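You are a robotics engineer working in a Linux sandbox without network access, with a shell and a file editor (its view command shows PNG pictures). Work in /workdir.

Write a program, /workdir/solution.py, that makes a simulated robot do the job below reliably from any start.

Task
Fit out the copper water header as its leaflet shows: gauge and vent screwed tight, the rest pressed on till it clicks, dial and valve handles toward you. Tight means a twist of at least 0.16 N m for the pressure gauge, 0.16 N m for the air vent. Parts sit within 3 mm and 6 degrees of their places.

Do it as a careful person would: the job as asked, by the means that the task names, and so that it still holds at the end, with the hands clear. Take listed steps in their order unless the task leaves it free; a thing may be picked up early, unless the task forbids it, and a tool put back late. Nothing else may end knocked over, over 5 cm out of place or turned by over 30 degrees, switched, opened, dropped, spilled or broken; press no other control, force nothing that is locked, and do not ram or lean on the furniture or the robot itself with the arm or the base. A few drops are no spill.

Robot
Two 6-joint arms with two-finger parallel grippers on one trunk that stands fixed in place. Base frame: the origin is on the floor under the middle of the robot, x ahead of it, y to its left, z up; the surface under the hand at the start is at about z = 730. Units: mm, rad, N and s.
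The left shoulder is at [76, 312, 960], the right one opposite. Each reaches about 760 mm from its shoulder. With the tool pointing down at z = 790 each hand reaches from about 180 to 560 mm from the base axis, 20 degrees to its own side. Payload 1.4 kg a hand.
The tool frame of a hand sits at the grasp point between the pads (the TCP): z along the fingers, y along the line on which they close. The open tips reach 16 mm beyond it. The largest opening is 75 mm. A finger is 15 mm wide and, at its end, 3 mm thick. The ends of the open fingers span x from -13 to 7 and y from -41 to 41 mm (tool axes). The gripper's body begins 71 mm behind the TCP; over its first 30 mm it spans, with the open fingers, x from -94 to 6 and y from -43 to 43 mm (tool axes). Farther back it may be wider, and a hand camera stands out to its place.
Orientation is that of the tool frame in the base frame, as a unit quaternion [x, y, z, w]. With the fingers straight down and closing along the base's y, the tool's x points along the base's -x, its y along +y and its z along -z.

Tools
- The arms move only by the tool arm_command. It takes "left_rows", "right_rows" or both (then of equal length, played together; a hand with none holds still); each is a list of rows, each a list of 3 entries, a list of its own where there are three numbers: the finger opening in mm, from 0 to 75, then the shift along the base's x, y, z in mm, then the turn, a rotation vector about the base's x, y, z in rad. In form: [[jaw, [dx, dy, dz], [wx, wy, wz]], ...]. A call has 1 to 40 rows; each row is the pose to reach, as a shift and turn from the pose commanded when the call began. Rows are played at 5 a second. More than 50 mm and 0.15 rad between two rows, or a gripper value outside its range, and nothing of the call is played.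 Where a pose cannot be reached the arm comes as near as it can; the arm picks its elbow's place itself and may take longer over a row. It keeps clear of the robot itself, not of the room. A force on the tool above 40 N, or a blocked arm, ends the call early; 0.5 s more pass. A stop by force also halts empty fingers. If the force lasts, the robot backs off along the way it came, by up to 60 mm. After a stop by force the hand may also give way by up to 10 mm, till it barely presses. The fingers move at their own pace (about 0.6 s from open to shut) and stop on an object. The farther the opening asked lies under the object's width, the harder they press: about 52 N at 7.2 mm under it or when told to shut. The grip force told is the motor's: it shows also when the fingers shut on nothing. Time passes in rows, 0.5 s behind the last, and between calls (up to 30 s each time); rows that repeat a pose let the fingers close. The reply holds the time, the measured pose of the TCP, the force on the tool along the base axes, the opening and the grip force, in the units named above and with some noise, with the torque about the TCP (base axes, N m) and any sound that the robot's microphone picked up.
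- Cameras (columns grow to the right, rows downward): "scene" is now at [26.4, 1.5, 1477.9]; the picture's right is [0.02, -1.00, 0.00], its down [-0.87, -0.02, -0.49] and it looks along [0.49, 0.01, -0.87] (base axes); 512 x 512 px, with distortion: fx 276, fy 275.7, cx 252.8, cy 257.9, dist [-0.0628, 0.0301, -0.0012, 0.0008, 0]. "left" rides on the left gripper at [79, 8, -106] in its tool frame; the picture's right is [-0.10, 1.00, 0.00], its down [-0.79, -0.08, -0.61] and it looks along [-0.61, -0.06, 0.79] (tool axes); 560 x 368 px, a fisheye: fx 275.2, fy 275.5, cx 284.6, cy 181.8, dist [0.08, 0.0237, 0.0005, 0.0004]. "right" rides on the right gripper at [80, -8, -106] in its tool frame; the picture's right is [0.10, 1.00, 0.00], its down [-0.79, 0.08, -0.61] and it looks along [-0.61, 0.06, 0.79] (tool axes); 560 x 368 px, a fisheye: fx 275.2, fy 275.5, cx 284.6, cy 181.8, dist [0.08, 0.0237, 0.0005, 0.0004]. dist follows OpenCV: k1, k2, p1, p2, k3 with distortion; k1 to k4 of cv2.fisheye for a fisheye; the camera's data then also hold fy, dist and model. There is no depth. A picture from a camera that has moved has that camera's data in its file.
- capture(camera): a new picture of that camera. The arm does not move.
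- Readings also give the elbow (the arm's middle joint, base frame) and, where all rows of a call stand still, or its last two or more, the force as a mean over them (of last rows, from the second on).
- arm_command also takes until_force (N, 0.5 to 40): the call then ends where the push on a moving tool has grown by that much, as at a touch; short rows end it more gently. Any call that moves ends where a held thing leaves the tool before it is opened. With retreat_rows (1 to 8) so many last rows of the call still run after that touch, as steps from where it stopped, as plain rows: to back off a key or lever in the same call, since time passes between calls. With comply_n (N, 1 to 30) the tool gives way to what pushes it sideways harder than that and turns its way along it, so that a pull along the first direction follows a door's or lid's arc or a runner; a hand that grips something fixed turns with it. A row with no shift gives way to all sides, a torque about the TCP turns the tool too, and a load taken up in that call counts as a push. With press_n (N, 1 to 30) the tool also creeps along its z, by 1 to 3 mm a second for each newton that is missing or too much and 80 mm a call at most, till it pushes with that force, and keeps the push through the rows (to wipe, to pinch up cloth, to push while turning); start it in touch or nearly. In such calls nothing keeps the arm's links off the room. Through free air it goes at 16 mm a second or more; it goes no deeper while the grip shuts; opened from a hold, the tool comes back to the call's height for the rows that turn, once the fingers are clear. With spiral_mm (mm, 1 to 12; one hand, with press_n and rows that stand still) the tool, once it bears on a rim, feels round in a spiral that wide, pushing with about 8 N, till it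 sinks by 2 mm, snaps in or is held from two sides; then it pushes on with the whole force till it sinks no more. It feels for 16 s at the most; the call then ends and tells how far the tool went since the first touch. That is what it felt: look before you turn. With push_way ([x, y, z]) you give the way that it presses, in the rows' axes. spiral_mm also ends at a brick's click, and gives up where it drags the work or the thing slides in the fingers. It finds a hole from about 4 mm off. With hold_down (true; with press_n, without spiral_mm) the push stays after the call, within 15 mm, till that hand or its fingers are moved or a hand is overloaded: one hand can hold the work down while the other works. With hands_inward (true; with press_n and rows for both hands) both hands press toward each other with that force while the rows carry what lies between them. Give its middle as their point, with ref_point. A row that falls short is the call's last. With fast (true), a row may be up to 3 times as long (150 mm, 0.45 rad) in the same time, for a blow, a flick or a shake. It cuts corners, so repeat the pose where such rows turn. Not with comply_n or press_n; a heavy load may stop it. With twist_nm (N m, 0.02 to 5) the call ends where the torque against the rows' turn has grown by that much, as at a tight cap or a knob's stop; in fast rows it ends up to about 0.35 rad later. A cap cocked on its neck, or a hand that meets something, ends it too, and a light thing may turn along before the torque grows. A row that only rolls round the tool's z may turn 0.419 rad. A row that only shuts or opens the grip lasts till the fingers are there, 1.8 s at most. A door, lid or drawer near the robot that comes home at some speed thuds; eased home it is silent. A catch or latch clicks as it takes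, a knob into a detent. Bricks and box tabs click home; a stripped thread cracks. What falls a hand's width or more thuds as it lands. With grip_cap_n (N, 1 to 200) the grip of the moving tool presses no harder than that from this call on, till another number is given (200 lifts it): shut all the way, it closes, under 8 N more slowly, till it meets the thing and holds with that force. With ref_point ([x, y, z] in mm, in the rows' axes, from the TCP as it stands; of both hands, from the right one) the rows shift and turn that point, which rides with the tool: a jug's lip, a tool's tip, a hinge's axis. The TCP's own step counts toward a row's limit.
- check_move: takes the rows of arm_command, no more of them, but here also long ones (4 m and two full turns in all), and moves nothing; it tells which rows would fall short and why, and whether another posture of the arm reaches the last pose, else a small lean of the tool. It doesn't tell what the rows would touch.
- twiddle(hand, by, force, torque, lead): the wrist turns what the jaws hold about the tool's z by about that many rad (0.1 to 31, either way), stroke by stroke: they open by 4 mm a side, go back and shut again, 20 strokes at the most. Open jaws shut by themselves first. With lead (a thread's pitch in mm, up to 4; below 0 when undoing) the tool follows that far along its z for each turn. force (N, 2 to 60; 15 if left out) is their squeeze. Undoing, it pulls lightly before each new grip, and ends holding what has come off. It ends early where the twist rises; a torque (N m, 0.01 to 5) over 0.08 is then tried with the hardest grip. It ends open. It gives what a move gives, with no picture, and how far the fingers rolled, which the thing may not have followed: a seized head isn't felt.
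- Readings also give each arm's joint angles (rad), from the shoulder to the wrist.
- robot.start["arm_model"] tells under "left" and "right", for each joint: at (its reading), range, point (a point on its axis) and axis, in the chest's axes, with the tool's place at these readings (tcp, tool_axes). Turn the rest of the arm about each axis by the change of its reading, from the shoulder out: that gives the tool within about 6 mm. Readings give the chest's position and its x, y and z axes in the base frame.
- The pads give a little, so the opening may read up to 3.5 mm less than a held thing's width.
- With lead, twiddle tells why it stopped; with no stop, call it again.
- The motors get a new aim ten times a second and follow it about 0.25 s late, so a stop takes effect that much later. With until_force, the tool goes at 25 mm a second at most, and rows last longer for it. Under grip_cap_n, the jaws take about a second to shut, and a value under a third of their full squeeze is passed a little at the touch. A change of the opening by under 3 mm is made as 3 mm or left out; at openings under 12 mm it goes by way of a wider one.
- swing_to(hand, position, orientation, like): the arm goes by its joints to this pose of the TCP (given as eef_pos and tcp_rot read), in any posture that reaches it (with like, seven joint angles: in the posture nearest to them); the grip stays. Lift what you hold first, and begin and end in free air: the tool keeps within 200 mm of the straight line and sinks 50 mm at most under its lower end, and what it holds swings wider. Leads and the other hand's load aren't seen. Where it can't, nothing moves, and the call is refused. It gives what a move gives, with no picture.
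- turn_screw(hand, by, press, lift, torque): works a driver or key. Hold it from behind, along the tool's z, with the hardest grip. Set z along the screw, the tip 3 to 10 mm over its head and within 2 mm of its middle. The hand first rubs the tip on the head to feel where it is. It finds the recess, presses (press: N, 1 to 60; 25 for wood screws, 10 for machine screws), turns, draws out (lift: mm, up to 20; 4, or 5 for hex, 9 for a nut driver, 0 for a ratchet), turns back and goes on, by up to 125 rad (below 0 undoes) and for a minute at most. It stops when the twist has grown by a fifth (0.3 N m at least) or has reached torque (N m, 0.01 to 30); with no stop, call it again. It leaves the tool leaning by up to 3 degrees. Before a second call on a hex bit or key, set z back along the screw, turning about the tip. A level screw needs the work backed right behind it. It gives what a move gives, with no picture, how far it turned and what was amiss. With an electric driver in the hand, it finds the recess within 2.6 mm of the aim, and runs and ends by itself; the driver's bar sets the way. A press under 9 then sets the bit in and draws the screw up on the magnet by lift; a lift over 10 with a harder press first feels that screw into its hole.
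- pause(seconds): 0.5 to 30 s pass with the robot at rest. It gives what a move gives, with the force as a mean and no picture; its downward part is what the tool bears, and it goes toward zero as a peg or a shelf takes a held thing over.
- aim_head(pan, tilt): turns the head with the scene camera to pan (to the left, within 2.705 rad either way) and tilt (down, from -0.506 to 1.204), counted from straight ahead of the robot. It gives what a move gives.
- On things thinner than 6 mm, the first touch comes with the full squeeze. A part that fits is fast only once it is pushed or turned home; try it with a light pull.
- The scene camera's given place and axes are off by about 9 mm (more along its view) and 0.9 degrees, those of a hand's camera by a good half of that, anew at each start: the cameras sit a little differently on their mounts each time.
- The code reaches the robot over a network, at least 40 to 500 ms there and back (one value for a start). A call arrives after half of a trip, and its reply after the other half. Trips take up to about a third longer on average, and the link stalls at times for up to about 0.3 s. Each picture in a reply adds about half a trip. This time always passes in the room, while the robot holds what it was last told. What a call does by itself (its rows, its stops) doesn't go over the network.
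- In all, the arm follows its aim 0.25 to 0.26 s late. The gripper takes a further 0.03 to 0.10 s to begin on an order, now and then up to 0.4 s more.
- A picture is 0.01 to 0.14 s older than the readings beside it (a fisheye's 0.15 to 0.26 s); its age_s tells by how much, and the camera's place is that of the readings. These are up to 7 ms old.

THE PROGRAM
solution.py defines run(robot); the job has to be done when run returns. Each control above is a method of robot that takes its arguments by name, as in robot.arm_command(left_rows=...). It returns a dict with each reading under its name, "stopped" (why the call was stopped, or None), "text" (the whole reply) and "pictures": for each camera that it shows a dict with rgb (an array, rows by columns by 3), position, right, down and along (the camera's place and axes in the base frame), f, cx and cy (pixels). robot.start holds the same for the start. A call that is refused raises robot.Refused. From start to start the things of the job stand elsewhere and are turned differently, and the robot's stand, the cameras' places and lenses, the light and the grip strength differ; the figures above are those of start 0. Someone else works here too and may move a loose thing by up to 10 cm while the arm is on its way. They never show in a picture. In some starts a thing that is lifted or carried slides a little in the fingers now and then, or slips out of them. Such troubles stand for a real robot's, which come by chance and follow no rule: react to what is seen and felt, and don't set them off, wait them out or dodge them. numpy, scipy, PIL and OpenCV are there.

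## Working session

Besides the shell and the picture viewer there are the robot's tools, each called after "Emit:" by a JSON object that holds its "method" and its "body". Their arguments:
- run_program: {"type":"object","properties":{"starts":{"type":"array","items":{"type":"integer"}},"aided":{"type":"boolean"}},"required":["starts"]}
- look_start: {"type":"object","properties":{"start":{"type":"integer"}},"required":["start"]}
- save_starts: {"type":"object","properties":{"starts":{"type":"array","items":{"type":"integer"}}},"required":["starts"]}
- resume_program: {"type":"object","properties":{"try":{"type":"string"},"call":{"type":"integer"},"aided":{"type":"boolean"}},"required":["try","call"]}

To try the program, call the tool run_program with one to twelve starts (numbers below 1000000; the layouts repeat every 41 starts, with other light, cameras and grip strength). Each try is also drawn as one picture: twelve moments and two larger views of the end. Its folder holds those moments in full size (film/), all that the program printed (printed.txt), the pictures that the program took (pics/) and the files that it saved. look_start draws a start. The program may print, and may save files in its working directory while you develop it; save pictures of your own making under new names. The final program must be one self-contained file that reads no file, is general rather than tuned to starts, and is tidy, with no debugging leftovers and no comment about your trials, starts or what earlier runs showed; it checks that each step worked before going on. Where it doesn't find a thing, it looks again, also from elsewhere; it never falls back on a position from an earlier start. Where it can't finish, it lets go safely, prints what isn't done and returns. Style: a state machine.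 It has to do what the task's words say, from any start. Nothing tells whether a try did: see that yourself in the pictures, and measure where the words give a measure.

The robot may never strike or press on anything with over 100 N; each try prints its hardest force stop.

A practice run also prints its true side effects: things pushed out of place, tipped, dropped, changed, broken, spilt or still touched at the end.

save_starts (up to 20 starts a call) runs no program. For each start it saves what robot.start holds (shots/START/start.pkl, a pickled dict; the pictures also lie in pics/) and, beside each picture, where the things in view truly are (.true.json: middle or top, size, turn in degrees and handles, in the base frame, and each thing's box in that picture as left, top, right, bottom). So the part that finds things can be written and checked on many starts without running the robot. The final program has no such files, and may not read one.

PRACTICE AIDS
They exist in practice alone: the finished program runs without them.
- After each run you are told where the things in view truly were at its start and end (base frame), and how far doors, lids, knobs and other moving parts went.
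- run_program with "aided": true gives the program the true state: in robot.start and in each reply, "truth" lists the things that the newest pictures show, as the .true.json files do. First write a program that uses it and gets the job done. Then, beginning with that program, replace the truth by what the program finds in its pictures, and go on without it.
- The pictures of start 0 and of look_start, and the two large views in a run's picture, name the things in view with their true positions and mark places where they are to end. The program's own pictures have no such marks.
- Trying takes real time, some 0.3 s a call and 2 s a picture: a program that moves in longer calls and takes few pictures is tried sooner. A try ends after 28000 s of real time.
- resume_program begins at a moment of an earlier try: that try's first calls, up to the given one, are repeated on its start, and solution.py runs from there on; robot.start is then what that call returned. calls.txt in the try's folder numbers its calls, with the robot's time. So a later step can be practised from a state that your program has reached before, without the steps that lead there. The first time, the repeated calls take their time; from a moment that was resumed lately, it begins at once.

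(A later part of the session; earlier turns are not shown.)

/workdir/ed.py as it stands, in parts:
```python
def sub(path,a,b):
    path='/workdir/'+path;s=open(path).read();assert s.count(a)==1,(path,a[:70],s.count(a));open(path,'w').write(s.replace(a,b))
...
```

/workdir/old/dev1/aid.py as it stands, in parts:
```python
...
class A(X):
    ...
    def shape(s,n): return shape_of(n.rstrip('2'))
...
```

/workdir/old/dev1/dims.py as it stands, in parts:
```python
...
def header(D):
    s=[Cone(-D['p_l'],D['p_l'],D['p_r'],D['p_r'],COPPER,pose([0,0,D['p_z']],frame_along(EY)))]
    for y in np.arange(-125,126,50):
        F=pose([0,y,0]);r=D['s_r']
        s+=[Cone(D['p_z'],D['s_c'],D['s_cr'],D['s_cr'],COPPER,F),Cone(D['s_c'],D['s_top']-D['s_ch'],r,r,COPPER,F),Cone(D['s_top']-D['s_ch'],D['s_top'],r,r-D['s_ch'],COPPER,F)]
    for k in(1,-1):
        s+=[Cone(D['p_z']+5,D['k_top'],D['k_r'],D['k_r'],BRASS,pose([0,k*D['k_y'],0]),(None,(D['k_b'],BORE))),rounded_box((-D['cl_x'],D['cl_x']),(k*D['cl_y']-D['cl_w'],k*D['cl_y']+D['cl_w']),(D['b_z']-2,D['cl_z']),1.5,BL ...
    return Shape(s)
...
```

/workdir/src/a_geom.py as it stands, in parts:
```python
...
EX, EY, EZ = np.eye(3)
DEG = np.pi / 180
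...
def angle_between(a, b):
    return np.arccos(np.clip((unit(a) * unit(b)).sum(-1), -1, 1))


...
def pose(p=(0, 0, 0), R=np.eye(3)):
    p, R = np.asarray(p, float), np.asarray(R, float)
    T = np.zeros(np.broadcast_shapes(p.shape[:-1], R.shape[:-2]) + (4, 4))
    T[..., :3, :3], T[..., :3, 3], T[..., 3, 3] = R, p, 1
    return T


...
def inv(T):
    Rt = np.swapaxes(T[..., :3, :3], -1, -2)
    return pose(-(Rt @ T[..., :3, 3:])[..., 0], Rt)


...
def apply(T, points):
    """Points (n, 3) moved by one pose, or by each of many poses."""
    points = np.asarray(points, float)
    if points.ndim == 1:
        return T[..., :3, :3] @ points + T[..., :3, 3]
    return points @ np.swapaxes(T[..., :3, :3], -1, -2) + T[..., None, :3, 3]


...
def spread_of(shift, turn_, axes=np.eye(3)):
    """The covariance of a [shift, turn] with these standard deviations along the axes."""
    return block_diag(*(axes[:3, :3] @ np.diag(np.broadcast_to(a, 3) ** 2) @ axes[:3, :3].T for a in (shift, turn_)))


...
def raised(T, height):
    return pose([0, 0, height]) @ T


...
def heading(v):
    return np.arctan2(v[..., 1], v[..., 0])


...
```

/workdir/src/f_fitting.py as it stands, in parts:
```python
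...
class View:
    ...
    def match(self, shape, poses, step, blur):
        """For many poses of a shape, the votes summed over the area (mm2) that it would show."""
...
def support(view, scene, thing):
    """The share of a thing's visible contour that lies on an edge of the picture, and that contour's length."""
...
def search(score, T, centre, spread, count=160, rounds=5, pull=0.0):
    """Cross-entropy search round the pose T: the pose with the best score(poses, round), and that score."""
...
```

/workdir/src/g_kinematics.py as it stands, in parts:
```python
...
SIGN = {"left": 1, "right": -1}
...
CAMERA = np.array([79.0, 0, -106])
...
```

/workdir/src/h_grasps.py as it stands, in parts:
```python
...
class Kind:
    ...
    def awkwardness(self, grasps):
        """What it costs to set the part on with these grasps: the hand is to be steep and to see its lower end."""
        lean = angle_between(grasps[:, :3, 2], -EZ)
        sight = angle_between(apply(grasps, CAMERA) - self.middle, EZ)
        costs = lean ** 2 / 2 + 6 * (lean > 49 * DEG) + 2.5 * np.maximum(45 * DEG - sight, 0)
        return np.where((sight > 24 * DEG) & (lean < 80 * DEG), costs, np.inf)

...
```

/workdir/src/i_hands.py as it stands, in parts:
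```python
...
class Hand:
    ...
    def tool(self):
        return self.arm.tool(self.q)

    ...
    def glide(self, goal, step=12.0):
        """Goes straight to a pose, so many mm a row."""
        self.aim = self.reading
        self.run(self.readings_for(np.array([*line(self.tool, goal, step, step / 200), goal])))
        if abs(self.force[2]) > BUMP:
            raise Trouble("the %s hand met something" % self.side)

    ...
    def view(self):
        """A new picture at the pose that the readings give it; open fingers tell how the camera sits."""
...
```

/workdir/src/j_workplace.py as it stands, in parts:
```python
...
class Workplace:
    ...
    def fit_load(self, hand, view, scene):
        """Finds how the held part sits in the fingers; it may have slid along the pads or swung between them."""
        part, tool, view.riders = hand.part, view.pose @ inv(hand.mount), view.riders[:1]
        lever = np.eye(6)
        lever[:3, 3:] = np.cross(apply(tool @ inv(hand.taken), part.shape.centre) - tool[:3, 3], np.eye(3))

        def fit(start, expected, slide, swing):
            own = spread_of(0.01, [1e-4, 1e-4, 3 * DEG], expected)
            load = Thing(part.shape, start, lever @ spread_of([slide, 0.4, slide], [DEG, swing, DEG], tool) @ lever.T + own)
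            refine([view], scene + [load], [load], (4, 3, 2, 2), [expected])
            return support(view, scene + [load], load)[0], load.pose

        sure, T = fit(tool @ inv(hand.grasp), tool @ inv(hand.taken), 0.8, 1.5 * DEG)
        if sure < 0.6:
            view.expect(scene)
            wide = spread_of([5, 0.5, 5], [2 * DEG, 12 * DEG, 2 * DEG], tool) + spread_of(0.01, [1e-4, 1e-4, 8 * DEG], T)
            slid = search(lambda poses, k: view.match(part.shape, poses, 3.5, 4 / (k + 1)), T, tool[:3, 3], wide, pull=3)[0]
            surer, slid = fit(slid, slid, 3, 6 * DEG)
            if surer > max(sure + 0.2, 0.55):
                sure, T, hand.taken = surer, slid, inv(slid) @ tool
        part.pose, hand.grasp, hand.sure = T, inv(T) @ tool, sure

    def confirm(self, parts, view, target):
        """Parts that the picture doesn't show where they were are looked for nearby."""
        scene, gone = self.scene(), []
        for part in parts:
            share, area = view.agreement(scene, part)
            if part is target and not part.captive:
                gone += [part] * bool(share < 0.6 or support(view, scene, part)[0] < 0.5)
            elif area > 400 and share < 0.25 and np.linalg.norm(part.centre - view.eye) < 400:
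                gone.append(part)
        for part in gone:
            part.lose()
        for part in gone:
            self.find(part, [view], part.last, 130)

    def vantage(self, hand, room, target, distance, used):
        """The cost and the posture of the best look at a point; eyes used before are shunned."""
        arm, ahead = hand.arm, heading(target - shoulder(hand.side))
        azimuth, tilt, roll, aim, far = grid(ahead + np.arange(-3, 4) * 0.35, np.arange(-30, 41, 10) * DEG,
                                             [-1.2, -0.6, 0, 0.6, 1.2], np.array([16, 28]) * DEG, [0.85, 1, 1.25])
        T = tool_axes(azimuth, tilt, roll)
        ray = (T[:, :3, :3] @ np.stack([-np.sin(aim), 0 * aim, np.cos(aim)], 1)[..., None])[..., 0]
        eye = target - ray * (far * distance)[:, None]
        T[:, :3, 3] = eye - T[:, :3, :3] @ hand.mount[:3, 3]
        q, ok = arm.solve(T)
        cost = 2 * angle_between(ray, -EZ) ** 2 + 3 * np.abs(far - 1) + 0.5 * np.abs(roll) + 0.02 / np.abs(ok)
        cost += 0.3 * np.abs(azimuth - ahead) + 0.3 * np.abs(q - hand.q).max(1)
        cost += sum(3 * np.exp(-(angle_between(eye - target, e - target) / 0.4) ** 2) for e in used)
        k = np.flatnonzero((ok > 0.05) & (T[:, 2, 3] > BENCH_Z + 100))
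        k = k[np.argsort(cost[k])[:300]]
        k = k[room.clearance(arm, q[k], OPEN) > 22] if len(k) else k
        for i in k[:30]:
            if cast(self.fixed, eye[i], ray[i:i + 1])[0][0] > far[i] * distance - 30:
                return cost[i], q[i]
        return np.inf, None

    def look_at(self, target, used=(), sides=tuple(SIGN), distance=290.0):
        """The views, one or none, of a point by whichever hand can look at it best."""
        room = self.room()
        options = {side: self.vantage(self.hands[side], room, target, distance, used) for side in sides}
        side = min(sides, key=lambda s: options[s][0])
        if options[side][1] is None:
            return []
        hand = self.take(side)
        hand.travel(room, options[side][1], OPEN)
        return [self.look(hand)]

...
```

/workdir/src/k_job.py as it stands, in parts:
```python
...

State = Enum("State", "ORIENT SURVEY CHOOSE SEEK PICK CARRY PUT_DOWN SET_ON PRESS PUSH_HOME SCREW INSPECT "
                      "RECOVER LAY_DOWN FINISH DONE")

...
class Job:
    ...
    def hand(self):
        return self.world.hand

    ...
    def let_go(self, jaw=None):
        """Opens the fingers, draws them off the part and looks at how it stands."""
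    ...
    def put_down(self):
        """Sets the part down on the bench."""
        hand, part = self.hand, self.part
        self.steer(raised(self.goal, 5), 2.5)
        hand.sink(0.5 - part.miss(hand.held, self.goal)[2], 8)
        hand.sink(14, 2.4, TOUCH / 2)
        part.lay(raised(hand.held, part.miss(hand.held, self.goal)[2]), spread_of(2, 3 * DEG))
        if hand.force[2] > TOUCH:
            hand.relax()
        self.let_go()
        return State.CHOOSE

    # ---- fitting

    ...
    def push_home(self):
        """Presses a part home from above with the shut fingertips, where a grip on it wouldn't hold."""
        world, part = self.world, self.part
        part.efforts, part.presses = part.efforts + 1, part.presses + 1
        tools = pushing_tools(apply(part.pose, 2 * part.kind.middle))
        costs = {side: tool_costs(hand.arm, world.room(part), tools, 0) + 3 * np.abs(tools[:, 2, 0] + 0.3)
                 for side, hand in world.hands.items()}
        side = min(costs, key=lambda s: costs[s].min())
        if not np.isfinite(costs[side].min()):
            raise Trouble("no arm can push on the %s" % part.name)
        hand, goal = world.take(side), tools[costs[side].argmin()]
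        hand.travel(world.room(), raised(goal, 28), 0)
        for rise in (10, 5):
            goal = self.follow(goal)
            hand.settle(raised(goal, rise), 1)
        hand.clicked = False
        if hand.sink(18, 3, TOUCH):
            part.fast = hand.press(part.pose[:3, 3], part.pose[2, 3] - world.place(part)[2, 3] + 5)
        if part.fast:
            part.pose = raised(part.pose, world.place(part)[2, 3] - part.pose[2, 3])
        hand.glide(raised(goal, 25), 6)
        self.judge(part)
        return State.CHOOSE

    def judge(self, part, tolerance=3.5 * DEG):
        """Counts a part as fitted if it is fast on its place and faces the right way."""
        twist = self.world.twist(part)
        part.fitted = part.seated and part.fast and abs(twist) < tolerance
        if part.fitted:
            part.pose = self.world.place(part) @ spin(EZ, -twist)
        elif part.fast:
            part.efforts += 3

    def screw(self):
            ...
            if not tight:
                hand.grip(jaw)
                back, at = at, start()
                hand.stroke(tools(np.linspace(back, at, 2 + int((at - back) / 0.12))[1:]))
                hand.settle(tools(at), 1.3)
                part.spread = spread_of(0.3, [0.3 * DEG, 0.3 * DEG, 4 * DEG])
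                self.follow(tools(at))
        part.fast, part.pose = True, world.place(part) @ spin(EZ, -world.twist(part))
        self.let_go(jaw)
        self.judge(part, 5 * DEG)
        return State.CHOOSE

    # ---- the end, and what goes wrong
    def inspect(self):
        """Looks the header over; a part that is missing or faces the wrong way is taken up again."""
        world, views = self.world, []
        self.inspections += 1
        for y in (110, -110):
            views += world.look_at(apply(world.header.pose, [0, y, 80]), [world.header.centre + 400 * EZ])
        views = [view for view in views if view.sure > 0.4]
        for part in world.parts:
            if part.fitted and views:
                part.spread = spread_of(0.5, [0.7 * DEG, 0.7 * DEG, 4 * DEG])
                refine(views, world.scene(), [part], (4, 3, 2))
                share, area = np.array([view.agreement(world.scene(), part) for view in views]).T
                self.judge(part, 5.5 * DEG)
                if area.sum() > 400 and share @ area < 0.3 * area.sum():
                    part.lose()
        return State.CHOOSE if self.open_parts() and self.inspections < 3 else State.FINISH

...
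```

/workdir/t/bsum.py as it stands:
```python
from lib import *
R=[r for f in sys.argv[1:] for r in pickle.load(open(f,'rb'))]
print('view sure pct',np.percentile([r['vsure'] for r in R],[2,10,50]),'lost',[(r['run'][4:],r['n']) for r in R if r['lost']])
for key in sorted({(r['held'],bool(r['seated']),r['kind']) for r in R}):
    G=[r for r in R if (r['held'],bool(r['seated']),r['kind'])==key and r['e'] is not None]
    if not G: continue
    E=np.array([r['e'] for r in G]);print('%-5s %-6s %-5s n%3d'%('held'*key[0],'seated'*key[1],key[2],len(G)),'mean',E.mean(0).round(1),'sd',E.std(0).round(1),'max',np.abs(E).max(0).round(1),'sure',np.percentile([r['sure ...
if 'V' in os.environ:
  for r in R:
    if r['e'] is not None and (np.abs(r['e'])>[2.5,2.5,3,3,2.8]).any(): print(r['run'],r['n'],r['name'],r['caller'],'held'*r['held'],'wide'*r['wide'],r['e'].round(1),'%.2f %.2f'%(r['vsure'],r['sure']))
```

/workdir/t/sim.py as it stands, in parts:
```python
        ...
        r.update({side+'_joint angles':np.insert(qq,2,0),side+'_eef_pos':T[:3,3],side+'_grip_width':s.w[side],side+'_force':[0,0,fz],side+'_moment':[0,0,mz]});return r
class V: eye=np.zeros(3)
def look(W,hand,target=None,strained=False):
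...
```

```bash
cd /workdir && cat > t/e1.py <<'E'
from ed import *
sub('src/j_workplace.py','''                gone += [part] * bool(share < 0.6 or support(view, scene, part)[0] < 0.5)
''','''                gone += [part] * bool(area > 250 and share + support(view, scene, part)[0] < 1.05)
''')
sub('src/j_workplace.py','''    def vantage(self, hand, room, target, distance, used):
        """The cost and the posture of the best look at a point; eyes used before are shunned."""
''','''    def vantage(self, hand, room, target, distance, used, frontal):
        """The cost and the posture of the best look at a point, from above or from the front; used eyes are shunned."""
''')
sub('src/j_workplace.py','''        cost = 2 * angle_between(ray, -EZ) ** 2 + 3 * np.abs(far - 1) + 0.5 * np.abs(roll) + 0.02 / np.abs(ok)
''','''        cost = (2 + 6 * frontal) * angle_between(ray, frontal * self.header.pose[:3, 0] - EZ) ** 2
        cost += 3 * np.abs(far - 1) + 0.5 * np.abs(roll) + 0.02 / np.abs(ok)
''')
sub('src/j_workplace.py','''sides=tuple(SIGN), distance=290.0):''','''sides=tuple(SIGN), distance=290.0, frontal=False):''')
sub('src/j_workplace.py','''target, distance, used) for side in sides}''','''target, distance, used, frontal) for side in sides}''')
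sub('src/j_workplace.py','''        side = min(sides, key=lambda s: options[s][0])
''','''        side = min(sides, key=lambda s: options[s][0] + frontal * (s != self.hand.side))
''')
sub('src/j_workplace.py','''        sure, T = fit(tool @ inv(hand.grasp), tool @ inv(hand.taken), 0.8, 1.5 * DEG)
''','''        def cover(poses, k):
            """Counts pixels, not the part's area: else a pose farther off would always fit as well."""
            far = np.linalg.norm(apply(poses, part.shape.centre) - view.eye, axis=1)
            return view.match(part.shape, poses, 3.5, 4 / (k + 1)) * (140 / far) ** 2

        sure, T = fit(tool @ inv(hand.grasp), tool @ inv(hand.taken), 0.8, 1.5 * DEG)
''')
sub('src/j_workplace.py','''            slid = search(lambda poses, k: view.match(part.shape, poses, 3.5, 4 / (k + 1)), T, tool[:3, 3], wide, pull=3)[0]
''','''            slid = search(cover, T, tool[:3, 3], wide, pull=3)[0]
''')
sub('src/j_workplace.py','''            if surer > max(sure + 0.2, 0.55):''','''            if surer > max(sure + 0.2, 0.55) and cover(np.array([T, slid]), 4).argmax():''')
sub('src/h_grasps.py','''"""What it costs to set the part on with these grasps: the hand is to be steep and to see its lower end."""''','''"""What it costs to set the part on with these grasps: the hand is to be steep and to see its foot and handle."""''')
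sub('src/h_grasps.py','''        return np.where((sight > 24''','''        costs += (self.name == "valve") * 0.3 * heading(apply(grasps, CAMERA)) ** 2
        return np.where((sight > 24''')
sub('src/k_job.py','''PRESS PUSH_HOME SCREW INSPECT "
                      "RECOVER''','''PRESS PUSH_HOME SCREW CHECK "
                      "INSPECT RECOVER''')
sub('src/k_job.py','''        self.let_go()
        self.judge(part)
        return State.CHOOSE
''','''        self.let_go()
        return State.CHECK
''')
sub('src/k_job.py','''        hand.glide(raised(goal, 25), 6)
        self.judge(part)
        return State.CHOOSE
''','''        hand.glide(raised(goal, 25), 6)
        return State.CHECK

    def check(self):
        """Judges the part that was just fitted; a valve's handle is seen best from the front."""
        world, part = self.world, self.part
        if part.fast and part.kind.name == "valve":
            part.spread = spread_of(0.7, [DEG, DEG, 5 * DEG])
            world.look_at(part.centre, distance=190.0, frontal=True)
        self.judge(part, (5 if part.kind.threaded or part.efforts > 10 else 3) * DEG)
        return State.CHOOSE
''')
sub('src/k_job.py','''    def judge(self, part, tolerance=3.5 * DEG):''','''    def judge(self, part, tolerance):''')
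sub('src/k_job.py','''        self.let_go(jaw)
        self.judge(part, 5 * DEG)
        return State.CHOOSE
''','''        self.let_go(jaw)
        return State.CHECK
''')
sub('src/k_job.py','''[0, y, 80]), [world.header.centre + 400 * EZ])''','''[0, y, 90]), distance=260.0, frontal=True)''')
sub('src/k_job.py','''spread_of(0.5, [0.7 * DEG, 0.7 * DEG, 4 * DEG])''','''spread_of(0.5, [0.7 * DEG, 0.7 * DEG, 2.5 * DEG])''')
E
./py t/e1.py; sed -i 's/^class V: eye=np.zeros(3)/class V: eye=np.zeros(3);sure=1/' t/sim.py; ./py t/sim.py '[0,23]' 0;  IF="c['state']!='SCREW'" ./py t/bench.py b2.pkl 2 035_start23 035_start21 && V=1 ./py t/bsum.py b2.pkl
```

```text
The header is fitted out.
0  pg:L_L^L15 av:L^R22 oc:R37 ic:R30 ov:Lm_R^R22 wv:Rm_R^R30 rv:Lem_ bv:R_R^R37 rv:L^L22 op:L45 wp:L37 bp:L30 rp:L30 | views 10 calls 520 pics 168 66s
The header is fitted out.
23  pg:Rm_R^L15 av:R_R^R15 oc:L^R15 ic:R15 ov:Rm^L30 wv:R7 bv:L_R^L29 rv:L_R^L22 op:L22 wp:L22 bp:L22 rp:L22 | views 10 calls 528 pics 163 72s
view sure pct [0.47 0.62 0.79] lost [('start23', 73), ('start23', 236)]
             cap   n  2 mean [0.3 0.1 0.9 0.8 0. ] sd [0.6 1.1 0.4 0.2 0. ] max [0.9 1.1 1.3 1.  0. ] sure [0.88 0.89 0.9 ] wide 0
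             gauge n 14 mean [-12.9 -12.3   5.7  -6.7 -13.7] sd [46.3 43.9 22.5 22.7 42.3] max [179.6 170.5  86.8  88.1 165. ] sure [0.05 0.53 0.74] wide 0
             pipe  n  4 mean [ 0.7 -0.3 -0.9  0.7  0. ] sd [0.5 0.3 0.3 0.3 0. ] max [1.3 0.6 1.2 1.1 0. ] sure [0.48 0.5  0.68] wide 0
             valve n 14 mean [ 0.1  0.5 -0.5  0.5  0.1] sd [0.6 0.5 0.5 1.  0.9] max [1.  1.4 1.6 2.1 2.5] sure [0.57 0.65 0.76] wide 0
             vent  n  5 mean [-0.2 -0.1  0.5 -0.1  0. ] sd [0.2 1.2 0.2 1.1 0. ] max [0.4 1.9 0.9 1.4 0. ] sure [0.78 0.81 0.87] wide 0
      seated cap   n  3 mean [1.5 1.5 2.1 1.2 0. ] sd [0.2 0.2 0.  0.6 0. ] max [1.7 1.8 2.2 1.9 0. ] sure [0.62 0.63 0.66] wide 0
      seated pipe  n  7 mean [-0.4  0.3 -1.2  1.3  0. ] sd [0.6 0.6 0.6 0.8 0. ] max [1.3 1.3 2.  3.2 0. ] sure [0.46 0.55 0.78] wide 0
      seated valve n  2 mean [ 0.   0.1 -0.1 -0.1 -2.2] sd [0.  0.5 0.2 0.1 1.9] max [0.  0.6 0.3 0.2 4.1] sure [0.58 0.59 0.66] wide 0
      seated vent  n  1 mean [ 0.4 -0.1 -1.3  1.   0. ] sd [0. 0. 0. 0. 0.] max [0.4 0.1 1.3 1.  0. ] sure [0.8 0.8 0.8] wide 0
held         cap   n  4 mean [ 0.3 -0.1 -0.1 -0.1  0. ] sd [1.1 1.  0.8 0.6 0. ] max [1.7 1.5 1.  0.8 0. ] sure [0.66 0.7  0.77] wide 0
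held         gauge n 45 mean [ 0.9 -0.7 -1.8  0.2 -0.5] sd [1.  1.5 2.7 5.  1. ] max [ 3.1  5.1  6.8 23.5  3.9] sure [0.23 0.32 0.72] wide 2
held         pipe  n 13 mean [ 0.2  0.1 -1.1  0.2  0. ] sd [0.6 0.5 1.  0.7 0. ] max [1.4 1.2 2.1 1.4 0. ] sure [0.57 0.59 0.66] wide 0
held         valve n 19 mean [-0.4 -0.6 -0.7  0.4  0.1] sd [2.  1.9 0.8 3.4 3.2] max [ 8.7  6.7  2.1 12.   8.9] sure [0.44 0.51 0.68] wide 3
held         vent  n  5 mean [ 0.1  0.6  0.2 -0.8  0. ] sd [0.2 0.4 1.1 0.6 0. ] max [0.4 1.1 2.3 1.7 0. ] sure [0.86 0.86 0.87] wide 0
held  seated cap   n  1 mean [ 0.  -0.3  0.3  0.8  0. ] sd [0. 0. 0. 0. 0.] max [0.  0.3 0.3 0.8 0. ] sure [0.63 0.63 0.63] wide 0
held  seated pipe  n  1 mean [ 0.6 -1.2 -1.2  1.   0. ] sd [0. 0. 0. 0. 0.] max [0.6 1.2 1.2 1.  0. ] sure [0.74 0.74 0.74] wide 0
held  seated valve n  3 mean [-0.2 -0.6  0.1  0.1  0. ] sd [0.3 0.3 0.8 0.5 1.2] max [0.6 1.  1.  0.7 1.5] sure [0.5  0.54 0.7 ] wide 0
035_start23 35 pressure gauge pick held  [-1.5 -0.7 -0.7  3.3  0.4] 0.77 0.44
035_start23 40 pressure gauge bring held  [-0.5 -0.2 -2.1  3.9  1. ] 0.74 0.30
035_start23 49 pressure gauge let_go   [ -3.5  -0.2  -1.4  -0.7 -15.1] 0.82 0.77
035_start23 54 pressure gauge come_round   [ -3.2  -0.7  -1.4   0.2 -14.9] 0.70 0.66
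035_start23 62 pressure gauge carry held  [ -2.5   0.2  -1.1 -10.2  -0.8] 0.77 0.37
035_start23 100 pressure gauge come_round   [-0.1  0.8  1.8 -5.8  0.7] 0.89 0.90
035_start23 107 pressure gauge come_round   [ 0.1  0.6  0.8 -4.9  1.2] 0.90 0.94
035_start23 185 pressure gauge bring held wide [ 2.5  5.1 -2.5 23.5  3.9] 0.47 0.57
035_start23 189 pressure gauge bring held  [ 0.7  1.1  5.6 -3.5 -1.3] 0.63 0.33
035_start23 193 pressure gauge bring held  [ 1.1  0.7  5.4 -2.8 -1.2] 0.64 0.32
035_start23 206 pressure gauge bring held wide [ 0.6  0.7 -6.8 19.1  2.6] 0.62 0.64
035_start23 213 pressure gauge bring held  [ 1.3  2.9  4.6 -2.2 -0.9] 0.68 0.38
035_start23 224 pressure gauge set_on held  [ 1.   2.1  5.  -2.5 -0.5] 0.67 0.32
035_start23 230 pressure gauge come_round   [-179.6 -170.5   86.8  -88.1 -165. ] 0.36 0.05
035_start23 259 pressure gauge pick held  [ 3.1  0.5 -1.5 -1.5 -0.9] 0.62 0.81
035_start23 263 pressure gauge bring held  [ 1.4 -1.8 -3.3 -0.5 -0.8] 0.76 0.72
035_start23 267 pressure gauge bring held  [ 1.4 -1.9 -4.3 -1.2 -0.8] 0.72 0.73
035_start23 271 pressure gauge bring held  [ 1.8 -1.6 -3.2 -0.8 -0.8] 0.75 0.75
035_start23 276 pressure gauge recover held  [ 1.8 -1.8 -3.8 -0.9 -0.8] 0.75 0.77
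035_start23 280 pressure gauge bring held  [ 0.8 -1.6 -3.6 -1.4 -1.1] 0.91 0.78
035_start23 284 pressure gauge bring held  [ 1.4 -1.7 -3.4 -0.8 -1. ] 0.88 0.72
035_start23 288 pressure gauge bring held  [ 1.4 -1.5 -3.3 -0.3 -1. ] 0.84 0.73
035_start23 293 pressure gauge recover held  [ 0.7 -1.9 -3.9 -1.7 -0.8] 0.91 0.78
035_start23 301 pressure gauge bring held  [ 1.1 -1.9 -3.5 -0.4 -0.7] 0.83 0.73
035_start23 305 pressure gauge bring held  [ 2.3 -2.  -3.4 -0.3 -1.2] 0.84 0.72
035_start23 310 pressure gauge recover held  [ 0.9 -1.9 -3.8 -1.2 -0.9] 0.92 0.79
035_start23 314 pressure gauge bring held  [ 1.4 -2.3 -3.3 -1.1 -0.9] 0.83 0.74
035_start23 318 pressure gauge bring held  [ 1.5 -1.7 -3.9 -0.7 -0.7] 0.87 0.68
035_start23 322 pressure gauge bring held  [ 1.7 -1.8 -3.7 -1.2 -1. ] 0.88 0.69
035_start23 327 pressure gauge recover held  [ 1.2 -1.4 -3.2 -1.2 -0.6] 0.90 0.76
035_start23 331 pressure gauge bring held  [ 1.  -2.2 -3.8 -0.7 -0.8] 0.87 0.75
035_start23 335 pressure gauge bring held  [ 1.4 -2.1 -3.6 -0.8 -0.8] 0.83 0.72
035_start23 339 pressure gauge bring held  [ 1.1 -1.6 -3.5 -1.4 -0.9] 0.88 0.64
035_start23 344 pressure gauge recover held  [ 0.7 -1.6 -3.2 -0.7 -1. ] 0.92 0.80
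035_start23 348 pressure gauge bring held  [ 1.3 -2.1 -3.2 -1.3 -1. ] 0.85 0.74
035_start23 352 pressure gauge bring held  [ 1.1 -2.  -3.1 -0.6 -0.8] 0.89 0.72
035_start23 356 pressure gauge bring held  [ 2.1 -1.7 -4.  -0.9 -0.2] 0.88 0.73
035_start21 478 orange valve carry held wide [-8.7 -6.7 -2.1 12.  -8.9] 0.90 0.70
035_start21 610 white valve let_go   [ 0.   0.6  0.1  0.  -4.1] 0.64 0.58
035_start21 621 blue valve carry held  [ 0.8 -0.1 -0.6 -0.4  3.9] 0.45 0.79
035_start21 719 red valve carry held wide [ 1.3 -3.7 -1.   5.6  5.6] 0.86 0.66
035_start21 725 red valve bring held wide [ 0.6 -3.5 -1.  -6.5  7.3] 0.89 0.68
035_start21 959 red pipe let_go   [-0.9  0.1 -2.   3.2  0. ] 0.62 0.80
```

```bash
cd /workdir && tail -5 train3.txt && ps aux | grep -c "train.py" && ls && wc -l src/*.py
```

```text
27173 0.88 0.3372
27794 0.89 0.3394
28421 0.91 0.3301
29048 0.92 0.3332
29706 0.94 0.3295
3
__pycache__
b1.pkl
b2.pkl
build.py
data
dev.py
ed.py
exp.py
feas.py
fing.pkl
hd.pkl
lab.py
lab2.py
lab2a.txt
lab2b.txt
leaf.pkl
lib.py
lv.py
mklab.py
mont.py
net1.pkl
net1m.pkl
net2.pkl
net3.pkl
net3a.pkl
old
pics
pm.py
py
rec.py
runs
shots
sim0.txt
solution.py
src
start0
t
train.py
train1.txt
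train3.txt
up.py
v
yaw.pkl
   114 src/a_geom.py
   200 src/b_shapes.py
    66 src/c_things.py
    47 src/d_camera.py
    49 src/e_classifier.py
   204 src/f_fitting.py
   278 src/g_kinematics.py
   256 src/h_grasps.py
   218 src/i_hands.py
   398 src/j_workplace.py
   481 src/k_job.py
   659 src/z_weights.py
  2970 total
```

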